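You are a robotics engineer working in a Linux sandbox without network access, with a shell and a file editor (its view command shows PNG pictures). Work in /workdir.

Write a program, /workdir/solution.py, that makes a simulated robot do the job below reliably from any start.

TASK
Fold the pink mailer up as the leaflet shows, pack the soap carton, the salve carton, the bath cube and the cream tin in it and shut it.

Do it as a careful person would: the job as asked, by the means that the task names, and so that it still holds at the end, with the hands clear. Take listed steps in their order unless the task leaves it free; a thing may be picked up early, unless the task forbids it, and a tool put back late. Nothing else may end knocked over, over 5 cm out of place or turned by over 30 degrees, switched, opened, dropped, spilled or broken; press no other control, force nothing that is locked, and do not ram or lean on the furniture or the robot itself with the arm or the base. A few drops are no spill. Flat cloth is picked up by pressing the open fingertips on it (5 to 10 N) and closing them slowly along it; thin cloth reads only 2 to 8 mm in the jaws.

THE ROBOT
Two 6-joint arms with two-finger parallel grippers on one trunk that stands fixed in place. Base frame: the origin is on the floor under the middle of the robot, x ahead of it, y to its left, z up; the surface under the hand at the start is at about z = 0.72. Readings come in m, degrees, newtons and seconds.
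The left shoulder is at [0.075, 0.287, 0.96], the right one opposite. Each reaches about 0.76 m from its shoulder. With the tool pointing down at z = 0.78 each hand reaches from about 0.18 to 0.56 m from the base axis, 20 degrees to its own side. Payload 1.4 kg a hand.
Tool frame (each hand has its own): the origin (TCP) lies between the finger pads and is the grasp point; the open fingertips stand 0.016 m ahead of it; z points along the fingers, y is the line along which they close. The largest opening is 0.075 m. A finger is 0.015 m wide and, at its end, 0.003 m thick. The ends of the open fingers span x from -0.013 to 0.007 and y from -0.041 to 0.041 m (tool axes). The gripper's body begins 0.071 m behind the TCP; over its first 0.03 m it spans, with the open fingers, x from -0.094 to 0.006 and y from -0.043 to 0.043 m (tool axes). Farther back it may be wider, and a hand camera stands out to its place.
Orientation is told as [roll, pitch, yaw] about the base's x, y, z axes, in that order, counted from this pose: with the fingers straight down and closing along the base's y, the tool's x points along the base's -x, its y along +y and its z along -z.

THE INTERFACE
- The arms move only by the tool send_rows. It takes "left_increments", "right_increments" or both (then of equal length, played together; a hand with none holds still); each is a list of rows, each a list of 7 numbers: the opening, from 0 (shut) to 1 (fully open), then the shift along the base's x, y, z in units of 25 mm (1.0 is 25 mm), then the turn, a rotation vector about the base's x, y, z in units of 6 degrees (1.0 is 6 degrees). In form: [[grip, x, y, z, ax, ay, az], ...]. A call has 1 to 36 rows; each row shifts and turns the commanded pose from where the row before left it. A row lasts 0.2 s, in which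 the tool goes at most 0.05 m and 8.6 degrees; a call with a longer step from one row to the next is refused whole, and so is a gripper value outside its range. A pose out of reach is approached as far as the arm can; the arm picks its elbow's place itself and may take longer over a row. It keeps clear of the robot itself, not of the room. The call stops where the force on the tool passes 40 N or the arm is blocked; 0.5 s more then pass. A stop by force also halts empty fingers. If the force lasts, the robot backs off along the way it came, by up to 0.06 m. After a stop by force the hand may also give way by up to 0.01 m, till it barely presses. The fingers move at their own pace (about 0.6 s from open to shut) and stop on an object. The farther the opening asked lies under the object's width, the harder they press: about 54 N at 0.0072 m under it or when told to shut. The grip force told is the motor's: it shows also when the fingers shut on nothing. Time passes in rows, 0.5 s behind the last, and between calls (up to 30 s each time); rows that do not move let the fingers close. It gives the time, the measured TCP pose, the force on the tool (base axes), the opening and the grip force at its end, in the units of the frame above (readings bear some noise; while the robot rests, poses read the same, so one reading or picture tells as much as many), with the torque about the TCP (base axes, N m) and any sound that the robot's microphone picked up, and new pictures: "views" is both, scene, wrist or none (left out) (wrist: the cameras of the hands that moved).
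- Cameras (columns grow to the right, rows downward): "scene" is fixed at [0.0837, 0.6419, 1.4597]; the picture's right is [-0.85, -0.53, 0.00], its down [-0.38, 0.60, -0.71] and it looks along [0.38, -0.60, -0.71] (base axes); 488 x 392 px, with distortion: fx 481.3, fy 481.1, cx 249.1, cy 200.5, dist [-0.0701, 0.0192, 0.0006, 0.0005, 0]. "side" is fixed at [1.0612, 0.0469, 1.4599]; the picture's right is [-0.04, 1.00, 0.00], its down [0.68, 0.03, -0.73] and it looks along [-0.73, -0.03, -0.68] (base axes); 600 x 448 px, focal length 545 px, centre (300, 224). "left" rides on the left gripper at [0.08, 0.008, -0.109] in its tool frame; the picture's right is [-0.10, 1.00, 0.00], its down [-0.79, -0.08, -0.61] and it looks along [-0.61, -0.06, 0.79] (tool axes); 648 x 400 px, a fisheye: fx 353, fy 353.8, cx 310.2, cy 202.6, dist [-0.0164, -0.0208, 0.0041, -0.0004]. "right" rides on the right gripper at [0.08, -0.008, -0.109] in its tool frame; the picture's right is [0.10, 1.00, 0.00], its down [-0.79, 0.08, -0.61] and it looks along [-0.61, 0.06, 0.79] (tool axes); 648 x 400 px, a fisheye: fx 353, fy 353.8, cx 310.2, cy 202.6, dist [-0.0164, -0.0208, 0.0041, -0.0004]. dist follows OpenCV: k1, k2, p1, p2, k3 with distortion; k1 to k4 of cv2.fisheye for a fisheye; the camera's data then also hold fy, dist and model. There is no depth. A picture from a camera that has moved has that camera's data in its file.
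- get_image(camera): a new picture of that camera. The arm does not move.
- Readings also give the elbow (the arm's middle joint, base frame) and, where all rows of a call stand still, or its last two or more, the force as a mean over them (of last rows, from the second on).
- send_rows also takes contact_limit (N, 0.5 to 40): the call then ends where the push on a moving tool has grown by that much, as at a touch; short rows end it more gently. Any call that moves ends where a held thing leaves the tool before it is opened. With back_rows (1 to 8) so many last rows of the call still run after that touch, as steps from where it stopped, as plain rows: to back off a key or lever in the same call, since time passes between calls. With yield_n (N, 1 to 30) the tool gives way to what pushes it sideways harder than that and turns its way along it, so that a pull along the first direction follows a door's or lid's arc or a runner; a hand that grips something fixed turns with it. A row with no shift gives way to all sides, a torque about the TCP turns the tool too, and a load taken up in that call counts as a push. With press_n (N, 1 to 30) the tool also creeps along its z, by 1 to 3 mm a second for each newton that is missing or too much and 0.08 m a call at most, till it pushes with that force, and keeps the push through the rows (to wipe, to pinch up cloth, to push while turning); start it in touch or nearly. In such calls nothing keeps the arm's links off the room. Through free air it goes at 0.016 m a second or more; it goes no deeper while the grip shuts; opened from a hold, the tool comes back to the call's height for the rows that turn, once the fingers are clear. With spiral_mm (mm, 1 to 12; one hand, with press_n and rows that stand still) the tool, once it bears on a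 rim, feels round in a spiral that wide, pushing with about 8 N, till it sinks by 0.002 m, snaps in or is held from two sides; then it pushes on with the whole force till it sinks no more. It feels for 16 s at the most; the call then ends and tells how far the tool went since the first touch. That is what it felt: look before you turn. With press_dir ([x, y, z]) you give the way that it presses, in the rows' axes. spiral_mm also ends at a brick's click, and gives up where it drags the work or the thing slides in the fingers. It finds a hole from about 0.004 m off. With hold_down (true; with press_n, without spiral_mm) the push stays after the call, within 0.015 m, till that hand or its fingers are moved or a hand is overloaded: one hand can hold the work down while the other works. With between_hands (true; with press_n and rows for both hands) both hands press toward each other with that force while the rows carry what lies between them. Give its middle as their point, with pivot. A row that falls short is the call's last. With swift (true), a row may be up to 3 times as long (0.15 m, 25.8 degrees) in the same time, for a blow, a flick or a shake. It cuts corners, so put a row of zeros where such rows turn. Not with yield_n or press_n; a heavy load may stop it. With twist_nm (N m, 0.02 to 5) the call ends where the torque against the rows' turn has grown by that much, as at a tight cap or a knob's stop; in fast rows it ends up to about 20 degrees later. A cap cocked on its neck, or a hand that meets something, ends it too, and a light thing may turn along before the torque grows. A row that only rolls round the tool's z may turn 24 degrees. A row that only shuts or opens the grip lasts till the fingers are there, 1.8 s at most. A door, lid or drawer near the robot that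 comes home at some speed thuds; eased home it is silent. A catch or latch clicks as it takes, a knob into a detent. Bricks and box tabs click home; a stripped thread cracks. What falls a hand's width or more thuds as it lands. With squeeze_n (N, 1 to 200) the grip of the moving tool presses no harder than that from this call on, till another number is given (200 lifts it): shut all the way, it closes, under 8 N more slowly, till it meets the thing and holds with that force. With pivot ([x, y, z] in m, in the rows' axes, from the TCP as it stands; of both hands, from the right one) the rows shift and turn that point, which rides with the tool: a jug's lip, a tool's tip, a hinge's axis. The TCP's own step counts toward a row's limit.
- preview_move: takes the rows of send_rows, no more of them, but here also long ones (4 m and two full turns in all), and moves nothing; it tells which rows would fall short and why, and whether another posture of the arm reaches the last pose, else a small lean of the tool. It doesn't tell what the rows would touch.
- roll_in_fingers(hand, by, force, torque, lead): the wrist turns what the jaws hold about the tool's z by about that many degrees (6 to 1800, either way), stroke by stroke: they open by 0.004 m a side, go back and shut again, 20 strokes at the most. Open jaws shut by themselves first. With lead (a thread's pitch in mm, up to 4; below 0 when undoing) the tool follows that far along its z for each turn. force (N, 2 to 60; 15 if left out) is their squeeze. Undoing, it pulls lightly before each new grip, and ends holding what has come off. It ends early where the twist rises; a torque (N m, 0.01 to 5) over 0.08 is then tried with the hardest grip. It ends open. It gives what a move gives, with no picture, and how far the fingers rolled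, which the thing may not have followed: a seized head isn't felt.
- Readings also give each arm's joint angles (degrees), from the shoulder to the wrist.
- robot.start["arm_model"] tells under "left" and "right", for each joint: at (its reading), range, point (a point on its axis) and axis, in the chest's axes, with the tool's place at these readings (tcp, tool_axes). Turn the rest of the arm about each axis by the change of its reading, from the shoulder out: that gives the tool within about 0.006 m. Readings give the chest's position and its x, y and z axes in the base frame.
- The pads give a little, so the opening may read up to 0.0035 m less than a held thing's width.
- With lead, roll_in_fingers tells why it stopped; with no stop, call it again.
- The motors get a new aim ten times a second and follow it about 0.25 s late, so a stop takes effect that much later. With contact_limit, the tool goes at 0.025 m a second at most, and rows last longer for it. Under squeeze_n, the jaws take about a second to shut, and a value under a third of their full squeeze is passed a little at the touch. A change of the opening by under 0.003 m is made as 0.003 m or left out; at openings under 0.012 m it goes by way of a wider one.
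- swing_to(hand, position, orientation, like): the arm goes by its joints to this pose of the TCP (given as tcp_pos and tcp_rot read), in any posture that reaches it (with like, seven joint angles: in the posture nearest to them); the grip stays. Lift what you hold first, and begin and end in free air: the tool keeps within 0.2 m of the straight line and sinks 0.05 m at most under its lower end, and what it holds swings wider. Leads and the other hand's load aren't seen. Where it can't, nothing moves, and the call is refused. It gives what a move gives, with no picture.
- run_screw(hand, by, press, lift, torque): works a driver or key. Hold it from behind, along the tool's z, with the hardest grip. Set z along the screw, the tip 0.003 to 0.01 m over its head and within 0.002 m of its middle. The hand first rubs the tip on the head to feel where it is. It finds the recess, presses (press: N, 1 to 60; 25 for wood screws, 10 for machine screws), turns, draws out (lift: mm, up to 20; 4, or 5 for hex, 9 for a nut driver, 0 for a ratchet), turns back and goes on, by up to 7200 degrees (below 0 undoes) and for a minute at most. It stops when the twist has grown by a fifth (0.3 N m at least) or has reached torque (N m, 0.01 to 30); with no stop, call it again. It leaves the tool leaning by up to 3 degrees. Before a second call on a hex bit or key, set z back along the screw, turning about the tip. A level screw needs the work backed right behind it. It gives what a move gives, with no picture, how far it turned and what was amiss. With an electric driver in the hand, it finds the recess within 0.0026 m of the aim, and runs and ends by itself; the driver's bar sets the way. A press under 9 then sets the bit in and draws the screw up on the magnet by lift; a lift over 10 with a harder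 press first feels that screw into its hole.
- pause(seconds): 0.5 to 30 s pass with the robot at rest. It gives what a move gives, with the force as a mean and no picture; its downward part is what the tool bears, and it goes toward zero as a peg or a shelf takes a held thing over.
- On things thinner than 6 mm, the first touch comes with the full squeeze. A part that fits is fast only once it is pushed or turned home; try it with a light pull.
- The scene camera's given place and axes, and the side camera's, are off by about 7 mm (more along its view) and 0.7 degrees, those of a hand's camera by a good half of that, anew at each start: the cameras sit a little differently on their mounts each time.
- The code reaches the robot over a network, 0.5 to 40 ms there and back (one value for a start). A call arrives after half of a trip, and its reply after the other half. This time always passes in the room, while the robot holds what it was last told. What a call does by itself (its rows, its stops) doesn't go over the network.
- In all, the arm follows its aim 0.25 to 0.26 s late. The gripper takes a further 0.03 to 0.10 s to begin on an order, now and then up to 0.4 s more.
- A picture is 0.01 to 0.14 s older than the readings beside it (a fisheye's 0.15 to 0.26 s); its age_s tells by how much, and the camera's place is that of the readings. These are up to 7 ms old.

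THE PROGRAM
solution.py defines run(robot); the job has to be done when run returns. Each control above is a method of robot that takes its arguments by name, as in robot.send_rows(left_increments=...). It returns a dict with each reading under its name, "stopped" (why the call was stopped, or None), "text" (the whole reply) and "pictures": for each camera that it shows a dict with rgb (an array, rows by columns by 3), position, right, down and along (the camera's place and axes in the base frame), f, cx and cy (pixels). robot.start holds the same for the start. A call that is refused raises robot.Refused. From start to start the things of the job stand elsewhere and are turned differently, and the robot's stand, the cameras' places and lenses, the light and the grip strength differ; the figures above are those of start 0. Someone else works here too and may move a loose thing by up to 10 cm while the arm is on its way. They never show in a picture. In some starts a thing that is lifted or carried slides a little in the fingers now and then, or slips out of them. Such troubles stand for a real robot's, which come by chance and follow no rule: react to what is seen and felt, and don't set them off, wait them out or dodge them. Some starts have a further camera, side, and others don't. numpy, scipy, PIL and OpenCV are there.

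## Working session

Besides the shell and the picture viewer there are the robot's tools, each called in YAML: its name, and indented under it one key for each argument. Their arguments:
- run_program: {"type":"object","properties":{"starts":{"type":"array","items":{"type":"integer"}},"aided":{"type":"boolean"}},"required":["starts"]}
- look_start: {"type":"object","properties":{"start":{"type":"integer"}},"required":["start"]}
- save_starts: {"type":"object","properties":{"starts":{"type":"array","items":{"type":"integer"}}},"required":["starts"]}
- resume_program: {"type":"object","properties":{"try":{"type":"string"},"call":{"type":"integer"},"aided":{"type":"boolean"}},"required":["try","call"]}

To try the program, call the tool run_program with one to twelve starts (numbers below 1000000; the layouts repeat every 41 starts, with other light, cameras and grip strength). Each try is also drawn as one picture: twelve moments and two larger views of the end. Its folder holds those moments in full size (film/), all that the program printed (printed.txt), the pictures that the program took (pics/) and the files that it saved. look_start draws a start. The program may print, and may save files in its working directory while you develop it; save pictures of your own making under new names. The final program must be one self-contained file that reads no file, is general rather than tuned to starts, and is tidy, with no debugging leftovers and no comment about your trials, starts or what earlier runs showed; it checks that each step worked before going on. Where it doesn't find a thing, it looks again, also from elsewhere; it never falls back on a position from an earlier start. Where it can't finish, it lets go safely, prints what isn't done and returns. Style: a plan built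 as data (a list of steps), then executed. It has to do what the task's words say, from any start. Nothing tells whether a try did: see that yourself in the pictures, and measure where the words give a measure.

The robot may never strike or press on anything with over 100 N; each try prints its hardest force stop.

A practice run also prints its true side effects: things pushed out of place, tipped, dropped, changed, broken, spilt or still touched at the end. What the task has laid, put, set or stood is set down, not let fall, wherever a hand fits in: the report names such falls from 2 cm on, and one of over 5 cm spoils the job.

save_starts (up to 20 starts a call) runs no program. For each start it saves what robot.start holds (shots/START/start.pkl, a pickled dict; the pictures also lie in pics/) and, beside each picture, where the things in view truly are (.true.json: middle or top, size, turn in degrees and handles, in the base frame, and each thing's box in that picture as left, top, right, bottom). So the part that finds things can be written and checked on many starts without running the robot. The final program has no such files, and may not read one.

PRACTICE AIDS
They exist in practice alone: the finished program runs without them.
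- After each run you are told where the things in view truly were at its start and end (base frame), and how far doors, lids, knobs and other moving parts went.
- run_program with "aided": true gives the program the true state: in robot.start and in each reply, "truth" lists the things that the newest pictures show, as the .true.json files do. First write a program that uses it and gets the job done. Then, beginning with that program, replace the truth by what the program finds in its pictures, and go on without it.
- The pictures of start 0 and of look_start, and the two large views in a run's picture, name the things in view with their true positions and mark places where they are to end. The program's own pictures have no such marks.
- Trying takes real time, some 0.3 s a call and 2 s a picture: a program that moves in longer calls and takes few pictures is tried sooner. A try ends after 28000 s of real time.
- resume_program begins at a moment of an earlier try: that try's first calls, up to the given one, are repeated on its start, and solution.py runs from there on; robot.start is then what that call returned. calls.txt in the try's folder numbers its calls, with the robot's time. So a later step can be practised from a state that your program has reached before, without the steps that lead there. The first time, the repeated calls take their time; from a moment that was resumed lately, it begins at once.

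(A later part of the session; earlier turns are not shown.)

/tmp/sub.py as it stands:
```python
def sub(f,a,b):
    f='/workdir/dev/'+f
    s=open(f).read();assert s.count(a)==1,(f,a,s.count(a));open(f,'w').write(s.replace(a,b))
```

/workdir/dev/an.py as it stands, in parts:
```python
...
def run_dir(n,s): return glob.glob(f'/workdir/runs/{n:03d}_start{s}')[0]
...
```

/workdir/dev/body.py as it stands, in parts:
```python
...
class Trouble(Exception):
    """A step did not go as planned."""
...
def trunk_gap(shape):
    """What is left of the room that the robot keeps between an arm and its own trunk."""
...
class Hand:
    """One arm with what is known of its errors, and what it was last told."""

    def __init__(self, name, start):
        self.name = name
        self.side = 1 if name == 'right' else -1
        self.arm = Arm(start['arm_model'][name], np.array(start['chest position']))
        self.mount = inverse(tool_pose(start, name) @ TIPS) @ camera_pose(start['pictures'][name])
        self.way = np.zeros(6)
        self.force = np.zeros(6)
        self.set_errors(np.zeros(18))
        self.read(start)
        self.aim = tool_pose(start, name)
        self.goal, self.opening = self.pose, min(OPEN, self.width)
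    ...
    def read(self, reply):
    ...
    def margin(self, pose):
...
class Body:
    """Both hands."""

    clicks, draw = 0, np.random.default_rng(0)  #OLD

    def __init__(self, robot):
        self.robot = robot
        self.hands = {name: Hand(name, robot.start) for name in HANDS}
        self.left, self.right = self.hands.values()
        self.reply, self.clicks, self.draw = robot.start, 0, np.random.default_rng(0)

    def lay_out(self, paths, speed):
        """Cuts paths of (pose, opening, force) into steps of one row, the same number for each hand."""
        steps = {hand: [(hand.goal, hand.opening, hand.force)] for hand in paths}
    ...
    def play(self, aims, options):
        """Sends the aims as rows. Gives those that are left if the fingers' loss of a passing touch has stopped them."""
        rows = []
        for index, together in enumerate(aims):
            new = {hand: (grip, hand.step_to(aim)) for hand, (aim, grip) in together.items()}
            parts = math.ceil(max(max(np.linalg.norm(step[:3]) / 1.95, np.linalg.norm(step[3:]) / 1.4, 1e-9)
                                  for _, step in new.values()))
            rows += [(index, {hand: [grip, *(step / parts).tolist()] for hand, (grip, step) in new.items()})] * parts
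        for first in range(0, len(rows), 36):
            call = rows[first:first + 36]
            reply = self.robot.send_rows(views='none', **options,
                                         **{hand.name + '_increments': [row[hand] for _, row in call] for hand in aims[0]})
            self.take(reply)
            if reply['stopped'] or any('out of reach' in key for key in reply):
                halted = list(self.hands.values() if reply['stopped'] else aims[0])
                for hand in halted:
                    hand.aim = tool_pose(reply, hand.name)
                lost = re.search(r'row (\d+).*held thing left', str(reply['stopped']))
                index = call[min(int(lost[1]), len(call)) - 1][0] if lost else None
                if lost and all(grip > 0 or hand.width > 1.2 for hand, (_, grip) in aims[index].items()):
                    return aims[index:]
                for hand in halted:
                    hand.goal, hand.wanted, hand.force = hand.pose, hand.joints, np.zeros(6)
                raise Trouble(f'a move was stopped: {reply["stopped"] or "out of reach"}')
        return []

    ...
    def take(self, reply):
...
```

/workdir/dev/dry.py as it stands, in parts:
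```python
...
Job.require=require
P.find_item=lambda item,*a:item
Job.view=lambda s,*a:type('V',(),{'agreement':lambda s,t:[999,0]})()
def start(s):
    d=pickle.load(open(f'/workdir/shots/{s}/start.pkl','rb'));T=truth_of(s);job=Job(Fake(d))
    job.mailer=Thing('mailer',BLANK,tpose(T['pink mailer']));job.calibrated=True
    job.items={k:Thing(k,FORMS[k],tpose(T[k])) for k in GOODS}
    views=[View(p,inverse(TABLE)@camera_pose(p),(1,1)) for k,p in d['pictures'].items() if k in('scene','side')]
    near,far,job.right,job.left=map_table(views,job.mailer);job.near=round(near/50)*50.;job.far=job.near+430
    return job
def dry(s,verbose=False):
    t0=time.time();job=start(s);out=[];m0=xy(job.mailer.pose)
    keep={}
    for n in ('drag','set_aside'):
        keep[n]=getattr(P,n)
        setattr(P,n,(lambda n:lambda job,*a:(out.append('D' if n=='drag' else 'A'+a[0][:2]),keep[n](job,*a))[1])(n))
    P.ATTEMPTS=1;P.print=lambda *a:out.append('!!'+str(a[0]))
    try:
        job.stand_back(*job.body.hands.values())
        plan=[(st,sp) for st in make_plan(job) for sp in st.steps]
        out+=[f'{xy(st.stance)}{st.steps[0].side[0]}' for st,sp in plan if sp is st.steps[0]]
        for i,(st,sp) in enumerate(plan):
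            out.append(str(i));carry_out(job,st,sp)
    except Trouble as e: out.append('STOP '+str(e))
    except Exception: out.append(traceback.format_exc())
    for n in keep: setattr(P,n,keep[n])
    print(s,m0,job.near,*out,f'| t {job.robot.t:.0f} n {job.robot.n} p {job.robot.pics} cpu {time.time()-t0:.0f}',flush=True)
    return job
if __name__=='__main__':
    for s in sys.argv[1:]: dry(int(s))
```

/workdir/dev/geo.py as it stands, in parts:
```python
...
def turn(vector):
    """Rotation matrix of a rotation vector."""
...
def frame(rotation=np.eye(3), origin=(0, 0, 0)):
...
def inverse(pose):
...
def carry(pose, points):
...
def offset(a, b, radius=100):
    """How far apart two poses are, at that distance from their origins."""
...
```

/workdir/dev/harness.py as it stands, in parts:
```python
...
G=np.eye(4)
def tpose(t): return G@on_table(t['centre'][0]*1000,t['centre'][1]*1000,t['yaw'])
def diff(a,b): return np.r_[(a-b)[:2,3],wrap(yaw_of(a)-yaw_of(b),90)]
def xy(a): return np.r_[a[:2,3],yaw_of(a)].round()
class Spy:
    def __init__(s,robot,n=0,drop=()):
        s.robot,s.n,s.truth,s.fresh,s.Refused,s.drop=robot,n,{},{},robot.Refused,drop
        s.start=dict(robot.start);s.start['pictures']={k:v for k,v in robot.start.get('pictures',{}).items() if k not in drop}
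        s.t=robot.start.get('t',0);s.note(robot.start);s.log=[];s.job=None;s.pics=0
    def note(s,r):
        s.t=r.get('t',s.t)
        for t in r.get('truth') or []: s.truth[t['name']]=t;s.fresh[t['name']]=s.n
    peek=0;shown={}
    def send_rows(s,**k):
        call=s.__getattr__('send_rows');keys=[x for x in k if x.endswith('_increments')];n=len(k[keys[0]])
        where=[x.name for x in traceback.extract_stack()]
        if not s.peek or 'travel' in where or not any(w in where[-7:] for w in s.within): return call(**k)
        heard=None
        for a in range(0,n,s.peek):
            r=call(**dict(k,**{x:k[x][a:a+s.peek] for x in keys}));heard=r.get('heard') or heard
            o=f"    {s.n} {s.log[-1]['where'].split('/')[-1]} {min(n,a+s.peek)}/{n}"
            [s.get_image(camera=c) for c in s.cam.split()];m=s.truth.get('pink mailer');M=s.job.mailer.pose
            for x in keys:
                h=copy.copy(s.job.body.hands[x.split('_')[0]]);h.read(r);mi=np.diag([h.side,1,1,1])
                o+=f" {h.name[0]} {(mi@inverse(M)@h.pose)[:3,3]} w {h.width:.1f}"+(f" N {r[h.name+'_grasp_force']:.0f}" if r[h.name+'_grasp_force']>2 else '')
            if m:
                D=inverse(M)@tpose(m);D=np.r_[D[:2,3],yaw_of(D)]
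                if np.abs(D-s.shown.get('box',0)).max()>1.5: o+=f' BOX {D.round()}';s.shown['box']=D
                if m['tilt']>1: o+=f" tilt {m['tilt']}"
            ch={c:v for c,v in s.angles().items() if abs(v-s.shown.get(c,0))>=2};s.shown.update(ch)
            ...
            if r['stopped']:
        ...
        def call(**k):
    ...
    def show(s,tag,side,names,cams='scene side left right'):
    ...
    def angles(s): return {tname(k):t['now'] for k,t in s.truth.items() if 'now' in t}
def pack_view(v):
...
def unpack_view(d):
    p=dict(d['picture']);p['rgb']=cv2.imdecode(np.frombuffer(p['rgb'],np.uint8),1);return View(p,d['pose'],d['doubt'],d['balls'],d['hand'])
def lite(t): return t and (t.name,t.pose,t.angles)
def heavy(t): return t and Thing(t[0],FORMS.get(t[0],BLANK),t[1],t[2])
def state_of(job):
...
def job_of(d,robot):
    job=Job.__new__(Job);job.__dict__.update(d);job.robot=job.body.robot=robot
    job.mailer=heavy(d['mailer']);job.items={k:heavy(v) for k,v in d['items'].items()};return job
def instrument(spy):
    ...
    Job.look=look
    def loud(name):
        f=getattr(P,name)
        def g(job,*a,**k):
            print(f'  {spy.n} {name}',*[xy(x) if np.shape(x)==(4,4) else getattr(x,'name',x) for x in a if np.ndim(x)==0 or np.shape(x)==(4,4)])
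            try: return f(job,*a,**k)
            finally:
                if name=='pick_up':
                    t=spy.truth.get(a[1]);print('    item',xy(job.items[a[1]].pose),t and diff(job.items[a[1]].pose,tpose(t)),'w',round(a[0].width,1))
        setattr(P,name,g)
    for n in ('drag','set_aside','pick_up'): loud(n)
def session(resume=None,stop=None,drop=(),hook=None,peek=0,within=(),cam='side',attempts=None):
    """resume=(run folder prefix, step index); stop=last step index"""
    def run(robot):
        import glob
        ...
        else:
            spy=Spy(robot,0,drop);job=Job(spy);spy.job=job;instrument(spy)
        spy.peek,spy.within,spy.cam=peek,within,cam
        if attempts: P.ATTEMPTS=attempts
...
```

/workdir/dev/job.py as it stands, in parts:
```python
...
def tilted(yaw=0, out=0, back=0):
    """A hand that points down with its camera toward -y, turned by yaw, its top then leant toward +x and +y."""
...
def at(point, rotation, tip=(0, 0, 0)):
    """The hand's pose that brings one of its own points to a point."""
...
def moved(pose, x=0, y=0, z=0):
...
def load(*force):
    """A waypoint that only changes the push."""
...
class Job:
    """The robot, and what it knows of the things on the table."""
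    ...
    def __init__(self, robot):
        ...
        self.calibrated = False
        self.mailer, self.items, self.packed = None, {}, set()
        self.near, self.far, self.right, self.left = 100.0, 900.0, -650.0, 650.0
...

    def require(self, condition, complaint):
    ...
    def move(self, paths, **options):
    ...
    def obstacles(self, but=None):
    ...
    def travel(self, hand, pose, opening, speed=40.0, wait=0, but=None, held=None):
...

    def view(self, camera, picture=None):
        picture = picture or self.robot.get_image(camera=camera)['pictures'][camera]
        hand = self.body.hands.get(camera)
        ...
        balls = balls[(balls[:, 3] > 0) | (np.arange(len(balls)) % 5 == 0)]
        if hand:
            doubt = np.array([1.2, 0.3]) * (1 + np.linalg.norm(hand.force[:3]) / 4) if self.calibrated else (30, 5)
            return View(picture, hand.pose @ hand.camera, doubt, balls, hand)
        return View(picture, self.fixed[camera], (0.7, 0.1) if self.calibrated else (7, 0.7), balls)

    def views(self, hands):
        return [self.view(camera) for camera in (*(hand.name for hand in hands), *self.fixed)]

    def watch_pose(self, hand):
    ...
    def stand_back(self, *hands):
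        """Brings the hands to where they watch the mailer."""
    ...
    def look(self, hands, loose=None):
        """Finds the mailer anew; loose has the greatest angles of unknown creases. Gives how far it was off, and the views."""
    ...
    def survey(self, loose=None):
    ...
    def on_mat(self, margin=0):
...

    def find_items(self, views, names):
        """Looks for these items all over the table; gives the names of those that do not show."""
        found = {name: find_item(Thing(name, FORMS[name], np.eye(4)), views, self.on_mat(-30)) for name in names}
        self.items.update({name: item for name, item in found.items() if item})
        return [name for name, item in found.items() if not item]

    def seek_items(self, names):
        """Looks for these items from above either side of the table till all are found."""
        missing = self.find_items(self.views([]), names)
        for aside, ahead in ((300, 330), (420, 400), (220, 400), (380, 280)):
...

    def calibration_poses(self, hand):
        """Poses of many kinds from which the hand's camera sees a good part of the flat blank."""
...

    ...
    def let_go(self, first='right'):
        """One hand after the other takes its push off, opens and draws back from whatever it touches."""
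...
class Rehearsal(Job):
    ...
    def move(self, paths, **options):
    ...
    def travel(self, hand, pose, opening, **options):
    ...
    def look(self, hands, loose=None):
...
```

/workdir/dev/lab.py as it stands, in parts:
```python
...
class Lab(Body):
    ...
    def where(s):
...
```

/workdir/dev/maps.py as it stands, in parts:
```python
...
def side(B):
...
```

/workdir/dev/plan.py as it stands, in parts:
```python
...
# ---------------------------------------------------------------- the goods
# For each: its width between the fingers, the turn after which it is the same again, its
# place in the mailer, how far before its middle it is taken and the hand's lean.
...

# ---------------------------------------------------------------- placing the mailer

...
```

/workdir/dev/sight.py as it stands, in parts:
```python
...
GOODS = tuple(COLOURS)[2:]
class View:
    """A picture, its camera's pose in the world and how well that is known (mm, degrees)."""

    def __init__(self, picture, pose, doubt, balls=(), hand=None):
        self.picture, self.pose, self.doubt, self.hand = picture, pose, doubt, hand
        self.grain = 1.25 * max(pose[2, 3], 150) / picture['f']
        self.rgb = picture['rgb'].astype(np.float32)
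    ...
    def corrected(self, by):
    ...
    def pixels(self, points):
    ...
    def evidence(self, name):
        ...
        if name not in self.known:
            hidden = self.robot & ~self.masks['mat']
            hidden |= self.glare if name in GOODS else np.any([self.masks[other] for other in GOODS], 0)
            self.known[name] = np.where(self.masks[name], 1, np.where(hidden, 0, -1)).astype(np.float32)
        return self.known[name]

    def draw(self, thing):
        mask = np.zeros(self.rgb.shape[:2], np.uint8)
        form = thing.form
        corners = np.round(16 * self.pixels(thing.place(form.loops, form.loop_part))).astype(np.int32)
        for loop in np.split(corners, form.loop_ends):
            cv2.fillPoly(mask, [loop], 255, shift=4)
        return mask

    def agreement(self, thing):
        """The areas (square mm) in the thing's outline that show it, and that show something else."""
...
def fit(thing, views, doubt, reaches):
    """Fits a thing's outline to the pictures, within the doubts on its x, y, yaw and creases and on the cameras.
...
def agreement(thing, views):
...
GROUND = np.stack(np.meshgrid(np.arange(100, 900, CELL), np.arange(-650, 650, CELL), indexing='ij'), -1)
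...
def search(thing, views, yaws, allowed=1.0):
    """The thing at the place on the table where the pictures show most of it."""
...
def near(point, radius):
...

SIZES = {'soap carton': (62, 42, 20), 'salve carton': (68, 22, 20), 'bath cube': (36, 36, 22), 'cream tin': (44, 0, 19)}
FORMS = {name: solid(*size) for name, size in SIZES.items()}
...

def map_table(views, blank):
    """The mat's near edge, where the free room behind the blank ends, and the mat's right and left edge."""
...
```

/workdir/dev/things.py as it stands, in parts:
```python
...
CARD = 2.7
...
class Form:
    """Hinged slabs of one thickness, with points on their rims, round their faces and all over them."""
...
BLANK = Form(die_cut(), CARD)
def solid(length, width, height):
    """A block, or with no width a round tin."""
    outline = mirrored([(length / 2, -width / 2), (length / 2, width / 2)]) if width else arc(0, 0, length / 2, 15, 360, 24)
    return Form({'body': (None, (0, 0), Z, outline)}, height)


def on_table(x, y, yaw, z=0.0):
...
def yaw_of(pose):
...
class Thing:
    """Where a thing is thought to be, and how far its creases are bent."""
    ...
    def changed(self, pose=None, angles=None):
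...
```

```bash
cd /workdir/dev; cp -r /workdir/dev /tmp/dev_bak_116; python3 - <<'E'
import sys;sys.path.insert(0,'/tmp')
from sub import sub
# body
sub('body.py','''    """One arm with what is known of its errors, and what it was last told."""

''','''    """One arm with what is known of its errors, and what it was last told."""

    empty_at = 1.2

''')
sub('body.py',"all(grip > 0 or hand.width > 1.2 for","all(grip > 0 or hand.width > hand.empty_at for")
sub('body.py','''    clicks, draw = 0, np.random.default_rng(0)  #OLD

''','')
# things
sub('things.py','''    return Form({'body': (None, (0, 0), Z, outline)}, height)
''','''    form = Form({'body': (None, (0, 0), Z, outline)}, height)
    form.width, form.radius = width or length, math.hypot(length, width) / 2
    form.period = 15 if not width else 90 if width == length else 180
    return form
''')
# sight
sub('sight.py','''    def __init__(self, picture, pose, doubt, balls=(), hand=None):
        self.picture, self.pose, self.doubt, self.hand = picture, pose, doubt, hand
''','''    def __init__(self, picture, pose, doubt, balls=(), hand=None):
        self.picture, self.pose, self.doubt, self.hand, self.screen = picture, pose, doubt, hand, None
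''')
sub('sight.py','''            hidden = self.robot & ~self.masks['mat']
            hidden |= self.glare if name in GOODS else np.any([self.masks[other] for other in GOODS], 0)
''','''            hidden = self.robot & ~self.masks['mat'] | np.any([self.masks[other] for other in GOODS], 0)
            if name in GOODS:
                hidden |= self.glare | (self.screen is not None and self.draw(self.screen, backs=True) > 0)
''')
sub('sight.py','''    def draw(self, thing):
        mask = np.zeros(self.rgb.shape[:2], np.uint8)
        form = thing.form
        corners = np.round(16 * self.pixels(thing.place(form.loops, form.loop_part))).astype(np.int32)
        for loop in np.split(corners, form.loop_ends):
            cv2.fillPoly(mask, [loop], 255, shift=4)
''','''    def draw(self, thing, backs=False):
        """The thing's silhouette; with backs, only of the panels that turn their outside to the camera."""
        mask = np.zeros(self.rgb.shape[:2], np.uint8)
        form, poses = thing.form, thing.part_poses
        corners = np.round(16 * self.pixels(thing.place(form.loops, form.loop_part))).astype(np.int32)
        for (part, _), loop in zip(form.faces, np.split(corners, form.loop_ends)):
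            if not backs or (self.pose - poses[part])[:3, 3] @ poses[part, :3, 2] < 0:
                cv2.fillPoly(mask, [loop], 255, shift=4)
''')
s=open('sight.py').read();a=s.index("SIZES = {");b=s.index("def map_table")
s=s[:a]+'''# Each item's forms: as it should lie, and fallen on its side.
FORMS = {
    'soap carton': (solid(62, 42, 20), solid(62, 20, 42)),
    'salve carton': (solid(68, 22, 20),),
    'bath cube': (solid(36, 36, 22), solid(36, 22, 36)),
    'cream tin': (solid(44, 0, 19), solid(40, 19, 42)),
}


def find_item(name, forms, views, allowed):
    """The item, in that of its forms which suits, where the pictures show it within that part of the table; or None."""
    found = []
    for form in forms:
        item = search(Thing(name, form, np.eye(4)), views, range(0, form.period, 15), allowed)
        item, corrections, _ = fit(item, views, [10, 10, 15 if form.period > 15 else 0.01], (10, 7, 5, 4, 3, 3))
        areas = np.array([view.corrected(by).agreement(item) for view, by in zip(views, corrections)])
        shown = (areas[:, 0] > 250) & (areas[:, 0] > areas[:, 1])
        missed = (areas[:, 1] > 500) & (areas[:, 1] > 4 * areas[:, 0])
        if shown.sum() > missed.sum():
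            found.append((areas.sum(0) @ [1, -1] * (1.1 if form is FORMS[name][0] else 1), item))
    return max(found, key=lambda option: option[0])[1] if found else None


'''+s[b:]
open('sight.py','w').write(s)
# job
sub('job.py','''        if hand:
            doubt = np.array([1.2, 0.3]) * (1 + np.linalg.norm(hand.force[:3]) / 4) if self.calibrated else (30, 5)
            return View(picture, hand.pose @ hand.camera, doubt, balls, hand)
        return View(picture, self.fixed[camera], (0.7, 0.1) if self.calibrated else (7, 0.7), balls)
''','''        if hand:
            doubt = np.array([1.2, 0.3]) * (1 + np.linalg.norm(hand.force[:3]) / 4) if self.calibrated else (30, 5)
            view = View(picture, hand.pose @ hand.camera, doubt, balls, hand)
        else:
            view = View(picture, self.fixed[camera], (0.7, 0.1) if self.calibrated else (7, 0.7), balls)
        view.screen = self.mailer
        return view
''')
sub('job.py','''    def view(self, camera, picture=None):
        picture = picture or self.robot''','''    def view(self, camera):
        picture = self.robot''')
sub('job.py','''    def find_items(self, views, names):
        """Looks for these items all over the table; gives the names of those that do not show."""
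        found = {name: find_item(Thing(name, FORMS[name], np.eye(4)), views, self.on_mat(-30)) for name in names}
''','''    def find_items(self, views, names):
        """Looks for these items all over the table; gives the names of those that do not show."""
        found = {name: find_item(name, FORMS[name][:1 + (name in self.items)], views, self.on_mat(-30)) for name in names}
''')
sub('job.py',"missing = self.find_items(self.views([]), names)","missing = self.find_items(self.survey(), names)")
# plan
s=open('plan.py').read();a=s.index("# For each: its width");b=s.index("# ---------------------------------------------------------------- placing the mailer")
s=s[:a]+'''# For each: its place in the mailer, how far before its middle it is taken and the hand's lean.

Packing = collections.namedtuple('Packing', 'x y ahead lean')
PACKING = {
    'soap carton': Packing(-43, 4, 4, 28),
    'salve carton': Packing(-1, 4, 4, 28),
    'bath cube': Packing(39, 23, 5, 37),
    'cream tin': Packing(42, -19, -2, 22),
}


def grasp(name):
    """The hand's pose in the frame of an item that lies as it will in the mailer."""
    return at((0, -PACKING[name].ahead, 8.5), tilted(0, 0, -PACKING[name].lean))


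def in_tray(job, item):
    return np.all(np.abs(carry(inverse(job.mailer.pose), item.pose[:3, 3])[:2]) < (95, 54))


def best_grasp(job, hand, item):
    """The slack and the pose of the best way for this hand to take the item."""
    things, options = cKDTree(job.obstacles(but=item.name)), []
    for angle in range(90, 450, item.form.period):
        pose = item.pose @ on_table(0, 0, angle, CARD * in_tray(job, item)) @ grasp(item.name)
        slack = min(hand.margin(pose), hand.margin(moved(pose, z=45)), 30)
        if slack > 0:
            shape = hand.shape(pose, item.form.width + 16)
            slack = min(slack, trunk_gap(shape) / 1.5, 3 * (things.query(shape[:, :3])[0] - shape[:, 3]).min())
        options.append((slack, pose))
    return max(options, key=lambda option: option[0])


def pick_up(job, hand, name):
    """Goes over the item, looks again where it is and takes it."""
    for _ in range(4):
        before = job.items[name]
        width, over = before.form.width, 75 if in_tray(job, before) else 25 + before.form.thickness
        job.travel(hand, moved(best_grasp(job, hand, before)[1], z=over), width + 16, wait=1)
        views = job.views([hand])
        found = (find_item(name, [before.form], views if over == 75 else views[:1], near(before.pose[:3, 3], 20))
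                 or find_item(name, [before.form], views, near(before.pose[:3, 3], 140) & job.on_mat(-40)))
        if not found:
            job.seek_items([name])
            continue
        job.items[name] = found
        slack, pose = best_grasp(job, hand, found)
        if offset(hand.goal, moved(pose, z=over), 30) < 14:
            job.require(slack > 1, f'the {name} cannot be taken where it lies')
            job.move({hand: [moved(pose, z=over - 17), pose]}, speed=8, wait=1)
            job.move({hand: [(moved(pose, z=-0.2), 0)]}, wait=5, squeeze_n=9)
            job.require(abs(hand.width - width + 1) < 4.5, f'the {name} is not in the fingers')
            return
    raise Trouble(f'the {name} is not where it was seen')


def way_is_clear(job, name, begin, end):
    """Whether the item passes the others on the straight way between two places."""
    line = np.linspace(begin[:2], end[:2], 20)
    return all(cdist(line, [item.pose[:2, 3]]).min() > item.form.radius + job.items[name].form.radius + 8
               for other, item in job.items.items() if other != name and not in_tray(job, item))


def carry_low(job, hand, name, pose):
    """Carries the item to over a pose on the table: just clear of the table, or of the items that are in the way."""
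    begin = hand.goal
    height = 12 if way_is_clear(job, name, begin[:3, 3], pose[:3, 3]) else 36
    job.move({hand: [moved(begin, z=height), moved(pose, z=height)]}, speed=12)


def put_down(job, hand, name, pose):
    job.move({hand: [(moved(pose, z=6), None, None), (pose, None, np.r_[-Z, 0, 0, 0])]}, speed=6, wait=1)
    job.require(hand.width > hand.empty_at, f'the {name} has slipped out')
    job.move({hand: [(moved(pose, z=0.2), job.items[name].form.width + 4, np.zeros(6))]}, wait=2, squeeze_n=200)
    job.move({hand: [(moved(pose, z=job.items[name].form.thickness + 5), None, None)]}, speed=10)


@contextlib.contextmanager
def holding(job, hand, name):
    """Takes the item. If what is done with it goes wrong, puts it back, or looks where it has fallen."""
    try:
        pick_up(job, hand, name)
        source, hand.empty_at = hand.goal, job.items[name].form.width - 6
        yield
    except Trouble:
        if not hand.opening and hand.width > hand.empty_at > Hand.empty_at:
            job.move({hand: [moved(hand.goal, z=max(0, 80 - hand.goal[2, 3]))]}, speed=10)
            job.travel(hand, moved(source, z=70), 0, speed=25, but=name, held=hand.width)
            put_down(job, hand, name, source)
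        hand.empty_at = Hand.empty_at
        job.let_go(hand.name)
        job.seek_items([other for other in GOODS if other not in job.packed])
        raise
    finally:
        hand.empty_at = Hand.empty_at


def in_the_way(job, points):
    spots = cKDTree(points)
    return [name for name, item in job.items.items()
            if spots.query(item.pose[:2, 3])[0] < item.form.radius + 12 and not in_tray(job, item)]


def set_aside(job, name, points):
    """Moves an item to the nearest spot where it will not be in the way."""
    hand = job.body.left if job.items[name].pose[1, 3] > job.mailer.pose[1, 3] else job.body.right
    item, taken = job.items[name], cKDTree(np.r_[points, job.keep_free])
    here, radius = item.pose[:2, 3], item.form.radius
    others = np.array([other.pose[:2, 3] for other in job.items.values() if other is not item])
    spots = GROUND[::3, ::3][job.on_mat(radius)[::3, ::3]]
    spots = spots[(taken.query(spots)[0] > radius + 22) & (cdist(spots, others).min(1) > 90)]
    spots = sorted(spots, key=lambda spot: np.linalg.norm(spot - here) + 60 * (not way_is_clear(job, name, here, spot)))
    goals = (item.changed(on_table(*spot, yaw_of(item.pose) + by)) for spot in spots[:300] for by in (0, 30, -30))
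    held = inverse(item.pose) @ best_grasp(job, hand, item)[1]
    goal = next((goal for goal in goals if hand.margin(goal.pose @ held) > 10 and best_grasp(job, hand, goal)[0] > 10), None)
    job.require(goal, f'there is no room to set the {name} aside')
    with holding(job, hand, name):
        end = goal.pose @ inverse(job.items[name].pose) @ hand.goal
        carry_low(job, hand, name, end)
        put_down(job, hand, name, end)
    job.items[name] = goal
    job.move({hand: [moved(end, z=25 + goal.form.thickness)]})


def make_room(job, points):
    """Sets aside what lies among these points, beginning with what is easiest to take."""
    for name in sorted(in_the_way(job, points), key=lambda name: -max(
            best_grasp(job, hand, job.items[name])[0] for hand in job.body.hands.values())):
        set_aside(job, name, points)


def lies_well(job, item):
    """Whether the item lies in the tray and leaves room for the wings and the tuck."""
    x, y, _ = carry(inverse(job.mailer.pose), item.points).T
    return np.abs(x).max() < 84 and -46 < y.min() and y.max() < 57


def pack(side, name):
    """Takes an item from the table, sets it down at its place in the mailer and looks whether it is there."""
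    job, hand, packing = side.job, side.hand, PACKING[name]
    place = on_table(packing.x, packing.y, 0, CARD) @ grasp(name)
    above = moved(place, y=-12, z=70)
    beside = moved(above, x=hand.side * 175 - packing.x)
    if job.rehearsing:
        job.move({hand: [(job.mailer.pose @ pose, 44, None) for pose in (above, place)]})
        return
    job.stand_back(side.other.hand)
    inside = in_tray(job, job.items[name])
    if not inside or not lies_well(job, job.items[name]):
        with holding(job, hand, name):
            if inside:
                job.move({hand: [moved(hand.goal, z=70)]}, speed=8)
            else:
                carry_low(job, hand, name, job.mailer.pose @ moved(beside, z=-70 - CARD))
                job.move({hand: [job.mailer.pose @ beside]}, speed=12, wait=1)
                job.look([hand])
            job.move({hand: [job.mailer.pose @ pose for pose in (above, moved(place, z=25))]}, speed=10)
            put_down(job, hand, name, job.mailer.pose @ place)
        job.move({hand: [job.mailer.pose @ above]}, speed=12)
        job.seek_items([name])
    job.require(in_tray(job, job.items[name]), f'the {name} is not in the mailer')
    job.require(lies_well(job, job.items[name]), f'the {name} lies too near a wall')
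    job.packed.add(name)


'''+s[b:]
open('plan.py','w').write(s)
sub('harness.py',"def lite(t): return t and (t.name,t.pose,t.angles)\ndef heavy(t): return t and Thing(t[0],FORMS.get(t[0],BLANK),t[1],t[2])",
"def lite(t): return t and (t.name,t.pose,t.angles,FORMS.get(t.name,(BLANK,)).index(t.form))\ndef heavy(t): return t and Thing(t[0],FORMS.get(t[0],(BLANK,))[t[3] if len(t)>3 else 0],t[1],t[2])")
sub('harness.py',"    def loud(name):","""    find0=Job.find_items
    def find(s,views,names):
        miss=find0(s,views,names)
        if s.packed or spy.n>70:
            pickle.dump(dict(views=[pack_view(v) for v in views],before=lite(s.mailer),truth=spy.truth,G=G,names=names),open(f'looks/items{spy.n:04d}.pkl','wb'))
            print(f'  {spy.n} items',*[k[:4]+(' MISSING' if k in miss else f"{xy(inverse(s.mailer.pose)@s.items[k].pose)}f{lite(s.items[k])[3]} ERR{diff(s.items[k].pose,tpose(spy.truth[k]))} z{spy.truth[k]['centre'][2]*1000-720:.0f}") for k in names])
        return miss
    Job.find_items=find
    def loud(name):""")
sub('dry.py',"P.find_item=lambda item,*a:item\n","CUR=[]\nP.find_item=lambda name,*a:CUR[0].items[name]\ndef seek(s,names):\n    s.survey()\n    for k in names: s.items[k]=s.items[k].changed(s.mailer.pose@on_table(PACKING[k].x,PACKING[k].y,90))\nJob.seek_items=seek\n")
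sub('dry.py',"job.items={k:Thing(k,FORMS[k],","CUR[:]=[job];job.items={k:Thing(k,FORMS[k][0],")
E
grep -n "SIZES\|radius(" *.py | grep -v "^lab\|^vt"; (timeout 400 python3 dry.py 3 2 12 & timeout 400 python3 dry.py 13 24 9; wait)
```

```text
13 [ 468.   18. -120.] 400.0 [ 410.  -66. -115.]r [ 420.  102. -111.]l [430. -16. -91.]l 0 Asa Acr D 1 D Aso 2 D 3 4 5 6 7 8 9 10 11 12 | t 849 n 293 p 197 cpu 44
3 [449. 122. -95.] 300.0 [382.  74. -64.]l [ 372.   85. -118.]l [424. -20. -92.]l 0 D Aso 1 D 2 Asa Acr D 3 4 5 6 7 8 9 10 11 12 | t 838 n 292 p 197 cpu 52
24 [267.  30. -66.] 200.0 [298.  -3. -82.]l [ 382.  105. -115.]l [416. -32. -94.]l 0 Asa D 1 D 2 Acr D 3 4 5 6 Acr 7 8 9 10 11 12 | t 857 n 293 p 197 cpu 40
2 [ 351.  -20. -103.] 250.0 [ 350.  -16. -103.]r [ 382.  105. -115.]l [414. -32. -94.]l 0 Asa 1 Aso Aba D 2 D Acr 3 4 5 6 7 8 9 10 11 12 | t 829 n 290 p 185 cpu 45
9 [476.  50. -71.] 350.0 [386.  50. -70.]l [ 380.   97. -116.]l [424. -20. -92.]l 0 D 1 D 2 Asa D Acr 3 4 5 6 7 8 9 10 11 12 | t 834 n 285 p 194 cpu 40
12 [ 452.  -45. -134.] 350.0 [ 394.  -50. -118.]r [ 382.  105. -115.]l [424. -20. -92.]l 0 D Asa 1 Aso Aba D 2 D 3 4 5 6 7 8 9 10 11 12 | t 852 n 294 p 197 cpu 53
```

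```bash
cd /workdir/dev; cat > /tmp/t.py <<'E'
from an import *
for s,n in ((3,421),(5,432),(5,402),(18,413),(12,177),(12,191),(2,None)):
    f=f'{run_dir(116,s)}/looks/{n:04d}.pkl' if n else sorted(glob.glob(f'{run_dir(116,s)}/looks/*.pkl'))[-1]
    d=pickle.load(open(f,'rb'));H.G[:]=d['G'];m=heavy(d['after']);V=[unpack_view(v) for v in d['views']]
    for v in V: v.screen=m
    for views in (V,V[:3]):
      o=f'{s} {n} {len(views)}'
      for k in GOODS:
        t0=time.time();it=find_item(k,FORMS[k],views,1.0);t=d['truth'][k]
        o+=f" | {k[:4]} "+(f"f{FORMS[k].index(it.form)} {diff(it.pose,tpose(t))} {[int(v.agreement(it)[0]) for v in views] if k[:2]=='so' else ''}" if it else 'none')
      print(o,round(time.time()-t0,1))
E
python3 - < /tmp/t.py | cut -c1-220
```

```text
3 421 4 | soap f0 [-0.9  4.1  4.6] [0, 594, 2193, 1989] | salv f0 [ 3.6 -1.2  2.3]  | bath f0 [-0.8  0.2  5.6]  | crea f0 [ 3.8  0.2 20.1]  0.1
3 421 3 | soap f0 [-0.9  4.1  4.6] [0, 594, 2193] | salv f0 [ 4.1 -1.3  4.8]  | bath f0 [-0.1  0.4 22.5]  | crea f0 [ 4.9 -0.6 20.1]  0.1
5 432 4 | soap f0 [ 1.  -1.2 -1.9] [171, 388, 300, 1132] | salv none | bath f0 [2.  0.7 3.2]  | crea none 0.1
5 432 3 | soap f1 [-17.7  22.1   1. ] [115, 435, 300] | salv none | bath f0 [1.4 1.2 2.9]  | crea none 0.1
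5 402 4 | soap f0 [ 2.1  1.9 -0.6] [0, 196, 2484, 910] | salv f0 [-4.6  8.7  1.5]  | bath f0 [2.1 0.2 2.2]  | crea f1 [-14.5 -18.2  -5.9]  0.1
5 402 3 | soap f0 [ 2.2  2.2 -0.9] [0, 196, 2459] | salv f0 [-4.5  9.4  1.4]  | bath f0 [1.5 0.5 5.9]  | crea none 0.1
18 413 4 | soap f0 [ 0.  -1.6 -3.5] [173, 383, 413, 1596] | salv none | bath f1 [-1.3 15.7 -5.6]  | crea none 0.1
18 413 3 | soap f1 [-6.1 21.7  1.2] [157, 430, 347] | salv none | bath f1 [-1.3 15.7 -5.6]  | crea none 0.1
12 177 4 | soap f0 [ 12.3  -0.4 -27. ] [583, 130, 763, 2294] | salv f0 [-2.7  0.3  3. ]  | bath f0 [ 0.1 -4.  29.4]  | crea f0 [-3.9 -1.  14. ]  0.1
12 177 3 | soap f0 [ 0.8 11.   8.2] [228, 203, 948] | salv f0 [-2.8  0.6  2.6]  | bath f0 [-0.  -4.5 32.1]  | crea f0 [-3.9 -1.  14. ]  0.1
12 191 4 | soap f0 [  9.5   8.2 -40.4] [0, 180, 983, 1967] | salv f0 [-2.5  0.4  1.5]  | bath f0 [ 0.2 -4.8 33.9]  | crea f0 [-3.9 -1.  14. ]  0.1
12 191 3 | soap f0 [ 7.4 16.1 -2.6] [0, 223, 1076] | salv f0 [-2.5  0.4  1.5]  | bath f0 [ 0.5 -2.4  9.1]  | crea f0 [-3.9 -1.  14. ]  0.1
2 None 4 | soap f0 [-0.9 -3.6  1.4] [72, 460, 437, 0] | salv f0 [  2.5  49.8 -15.5]  | bath f0 [1.4 1.  2.8]  | crea f0 [-2.8  0.1  6.5]  0.1
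2 None 3 | soap f1 [-5.  20.  -1.3] [66, 513, 367] | salv none | bath f0 [0.8 2.8 5.8]  | crea none 0.1
```

```bash
cd /workdir/dev; python3 - <<'E'
import sys;sys.path.insert(0,'/tmp')
from sub import sub
s=open('job.py').read();a=s.index("    def find_items(self");b=s.index("    def calibration_poses")
s=s[:a]+'''    def find_item(self, name, views, allowed):
        return find_item(name, FORMS[name] if name in self.fallen else FORMS[name][:1], views, allowed & self.on_mat(-40))

    def find_items(self, views, names):
        """Looks for these items all over the table; gives the names of those that do not show."""
        found = {name: self.find_item(name, views, True) for name in names}
        self.items.update({name: item for name, item in found.items() if item})
        return [name for name, item in found.items() if not item]

    def view_tray(self, hand, x):
        """A view down into the tray, between the open fingers."""
        self.travel(hand, self.mailer.pose @ at((x, -52, 100), tilted(0, 0, -4)), OPEN, wait=1)
        return self.view(hand.name)

    def seek_items(self, names):
        """Looks for these items in the tray and from above either side of the table, till all are found."""
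        hands, views = list(self.body.hands.values()), []
        self.stand_back(*hands)
        for hand in hands if self.mailer.angles['left top'] > 60 else ():
            with contextlib.suppress(Trouble):
                views.append(self.view_tray(hand, 35 * hand.side))
                self.stand_back(hand)
        for aside, ahead in ((300, 360), (420, 430), (220, 450), (380, 280)):
            for hand in hands:
                with contextlib.suppress(Trouble):
                    self.travel(hand, frame(turn(-Y * 10) @ DOWN, (ahead, -hand.side * aside, 150)), OPEN, wait=1)
                    views.append(self.view(hand.name))
            missing = self.find_items(views + self.views([]), names)
            if not missing:
                return
        raise Trouble(f'the {" and the ".join(missing)} cannot be found')

'''+s[b:]
open('job.py','w').write(s)
sub('job.py',"self.mailer, self.items, self.packed = None, {}, set()","self.mailer, self.items, self.packed, self.fallen = None, {}, set(), set()")
sub('plan.py','''        found = (find_item(name, [before.form], views if over == 75 else views[:1], near(before.pose[:3, 3], 20))
                 or find_item(name, [before.form], views, near(before.pose[:3, 3], 140) & job.on_mat(-40)))
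''','''        found = (job.find_item(name, views if over == 75 else views[:1], near(before.pose[:3, 3], 20))
                 or job.find_item(name, views, near(before.pose[:3, 3], 140)))
''')
sub('plan.py',"if offset(hand.goal, moved(pose, z=over), 30) < 14:","if found.form is before.form and offset(hand.goal, moved(pose, z=over), 30) < 14:")
sub('plan.py','''        hand.empty_at = Hand.empty_at
        job.let_go(hand.name)
''','''        elif not hand.opening:
            job.fallen.add(name)
        hand.empty_at = Hand.empty_at
        job.let_go(hand.name)
''')
sub('plan.py','''        job.move({hand: [job.mailer.pose @ above]}, speed=12)
        job.seek_items([name])
    job.require(in_tray(job, job.items[name]), f'the {name} is not in the mailer')
    job.require(lies_well(job, job.items[name]), f'the {name} lies too near a wall')
    job.packed.add(name)
''','''        job.items[name] = job.items[name].changed(job.mailer.pose @ on_table(packing.x, packing.y, 90))
        job.move({hand: [job.mailer.pose @ above]}, speed=12)
    views = [job.view_tray(hand, carry(inverse(job.mailer.pose), job.items[name].pose[:3, 3])[0]), *job.views([])]
    if agreement(job.items[name], views)[0] < 250:
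        job.seek_items([name])
        job.require(in_tray(job, job.items[name]), f'the {name} is not in the mailer')
    job.packed.add(name)
''')
s=open('harness.py').read();a=s.index("    find0=Job.find_items");b=s.index("    def loud(name):")
s=s[:a]+'''    find0=Job.find_item;count=itertools.count()
    def find(s,k,views,allowed):
        it=find0(s,k,views,allowed)
        if spy.n>70:
            pickle.dump(dict(views=[pack_view(v) for v in views],before=lite(s.mailer),truth=spy.truth,G=G,name=k,allowed=allowed),open(f'looks/item{spy.n:04d}_{next(count)}.pkl','wb'))
            t=spy.truth[k];print(f'  {spy.n} find {k[:4]} {len(views)}v',f"{xy(inverse(s.mailer.pose)@it.pose)}f{lite(it)[3]} ERR{diff(it.pose,tpose(t))} z{t['centre'][2]*1000-720:.0f}" if it else 'NONE')
        return it
    Job.find_item=find
    tray0=Job.view_tray
    def tray(s,hand,x):
        v=tray0(s,hand,x);pickle.dump(dict(views=[pack_view(v)],before=lite(s.mailer),truth=spy.truth,G=G),open(f'looks/tray{spy.n:04d}.pkl','wb'))
        m=tpose(spy.truth['pink mailer'])
        print(f'  {spy.n} tray',*[f"{k[:4]} {v.agreement(i).round()} at {xy(inverse(m)@tpose(spy.truth[k]))} z{spy.truth[k]['centre'][2]*1000-720:.0f}" for k,i in s.items.items() if in_tray(s,i) and k not in s.packed])
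        return v
    Job.view_tray=tray
'''+s[b:]
s=s.replace('''            try: return f(job,*a,**k)
            finally:
                if name=='pick_up':
                    t=spy.truth.get(a[1]);print('    item',xy(job.items[a[1]].pose),t and diff(job.items[a[1]].pose,tpose(t)),'w',round(a[0].width,1))
''','''            return f(job,*a,**k)
''').replace("for n in ('drag','set_aside','pick_up'): loud(n)","for n in ('drag','set_aside'): loud(n)")
s=s.replace("job=Job.__new__(Job);job.__dict__.update(d);","job=Job.__new__(Job);job.fallen=set();job.__dict__.update(d);")
open('harness.py','w').write(s)
s=open('dry.py').read();a=s.index("CUR=[]");b=s.index("Job.view=")
s=s[:a]+"Job.find_item=lambda s,name,*a:s.items[name]\n"+s[b:]
s=s.replace("CUR[:]=[job];","").replace("lambda s,t:[999,0]","lambda s,t:np.array([999,0])")
s=s.replace("            out.append(str(i));","            if i==10 and verbose: job.seek_items(['bath cube'])\n            out.append(str(i));").replace("dry(int(s))","dry(int(s),True)")
open('dry.py','w').write(s)
E
(timeout 400 python3 dry.py 3 2 & timeout 400 python3 dry.py 13 24; wait)
```

```text
3 [449. 122. -95.] 300.0 [382.  74. -64.]l [ 372.   85. -118.]l [424. -20. -92.]l 0 D Aso 1 D 2 Asa Acr D 3 4 5 6 7 8 9 10 11 12 | t 897 n 305 p 191 cpu 39
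13 [ 468.   18. -120.] 400.0 [ 410.  -66. -115.]r [ 420.  102. -111.]l [430. -16. -91.]l 0 Asa Acr D 1 D Aso 2 D 3 4 5 6 7 8 9 10 11 12 | t 907 n 306 p 191 cpu 41
2 [ 351.  -20. -103.] 250.0 [ 350.  -16. -103.]r [ 382.  105. -115.]l [414. -32. -94.]l 0 Asa 1 Aso Aba D 2 D Acr 3 4 5 6 7 8 9 10 11 12 | t 888 n 304 p 179 cpu 44
24 [267.  30. -66.] 200.0 [298.  -3. -82.]l [ 382.  105. -115.]l [416. -32. -94.]l 0 Asa D 1 D 2 Acr D 3 4 5 6 Acr 7 8 9 10 11 12 | t 919 n 309 p 191 cpu 41
```

```bash
cd /workdir/dev; python3 - <<'E'
import sys;sys.path.insert(0,'/tmp')
from sub import sub
sub('plan.py',"    if not inside or not lies_well(job, job.items[name]):","    if not inside or not lies_well(job, job.items[name]) and best_grasp(job, hand, job.items[name])[0] > 3:")
sub('harness.py','''        if not s.peek or 'travel' in where or not any(w in where[-7:] for w in s.within): return call(**k)
''','''        s.peek=next((s.within[w] for w in where[::-1] if w in s.within),0)
        if not s.peek or 'travel' in where: return call(**k)
''')
sub('harness.py',"spy.peek,spy.within,spy.cam=peek,within,cam","spy.within,spy.cam=dict(within),cam")
sub('harness.py',"hook=None,peek=0,within=()","hook=None,within=()")
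sub('harness.py',"    peek=0;shown={}","    peek=0;shown={};within={}")
E
cat > /workdir/solution.py <<'E'
import sys; sys.path.insert(0,'/workdir/dev')
from harness import *
run=session(attempts=2,within=dict(lean_in=4,gather=7,roll_in=3,shut_lid=12),cam='side scene')
E
```

```text
(no output)
```

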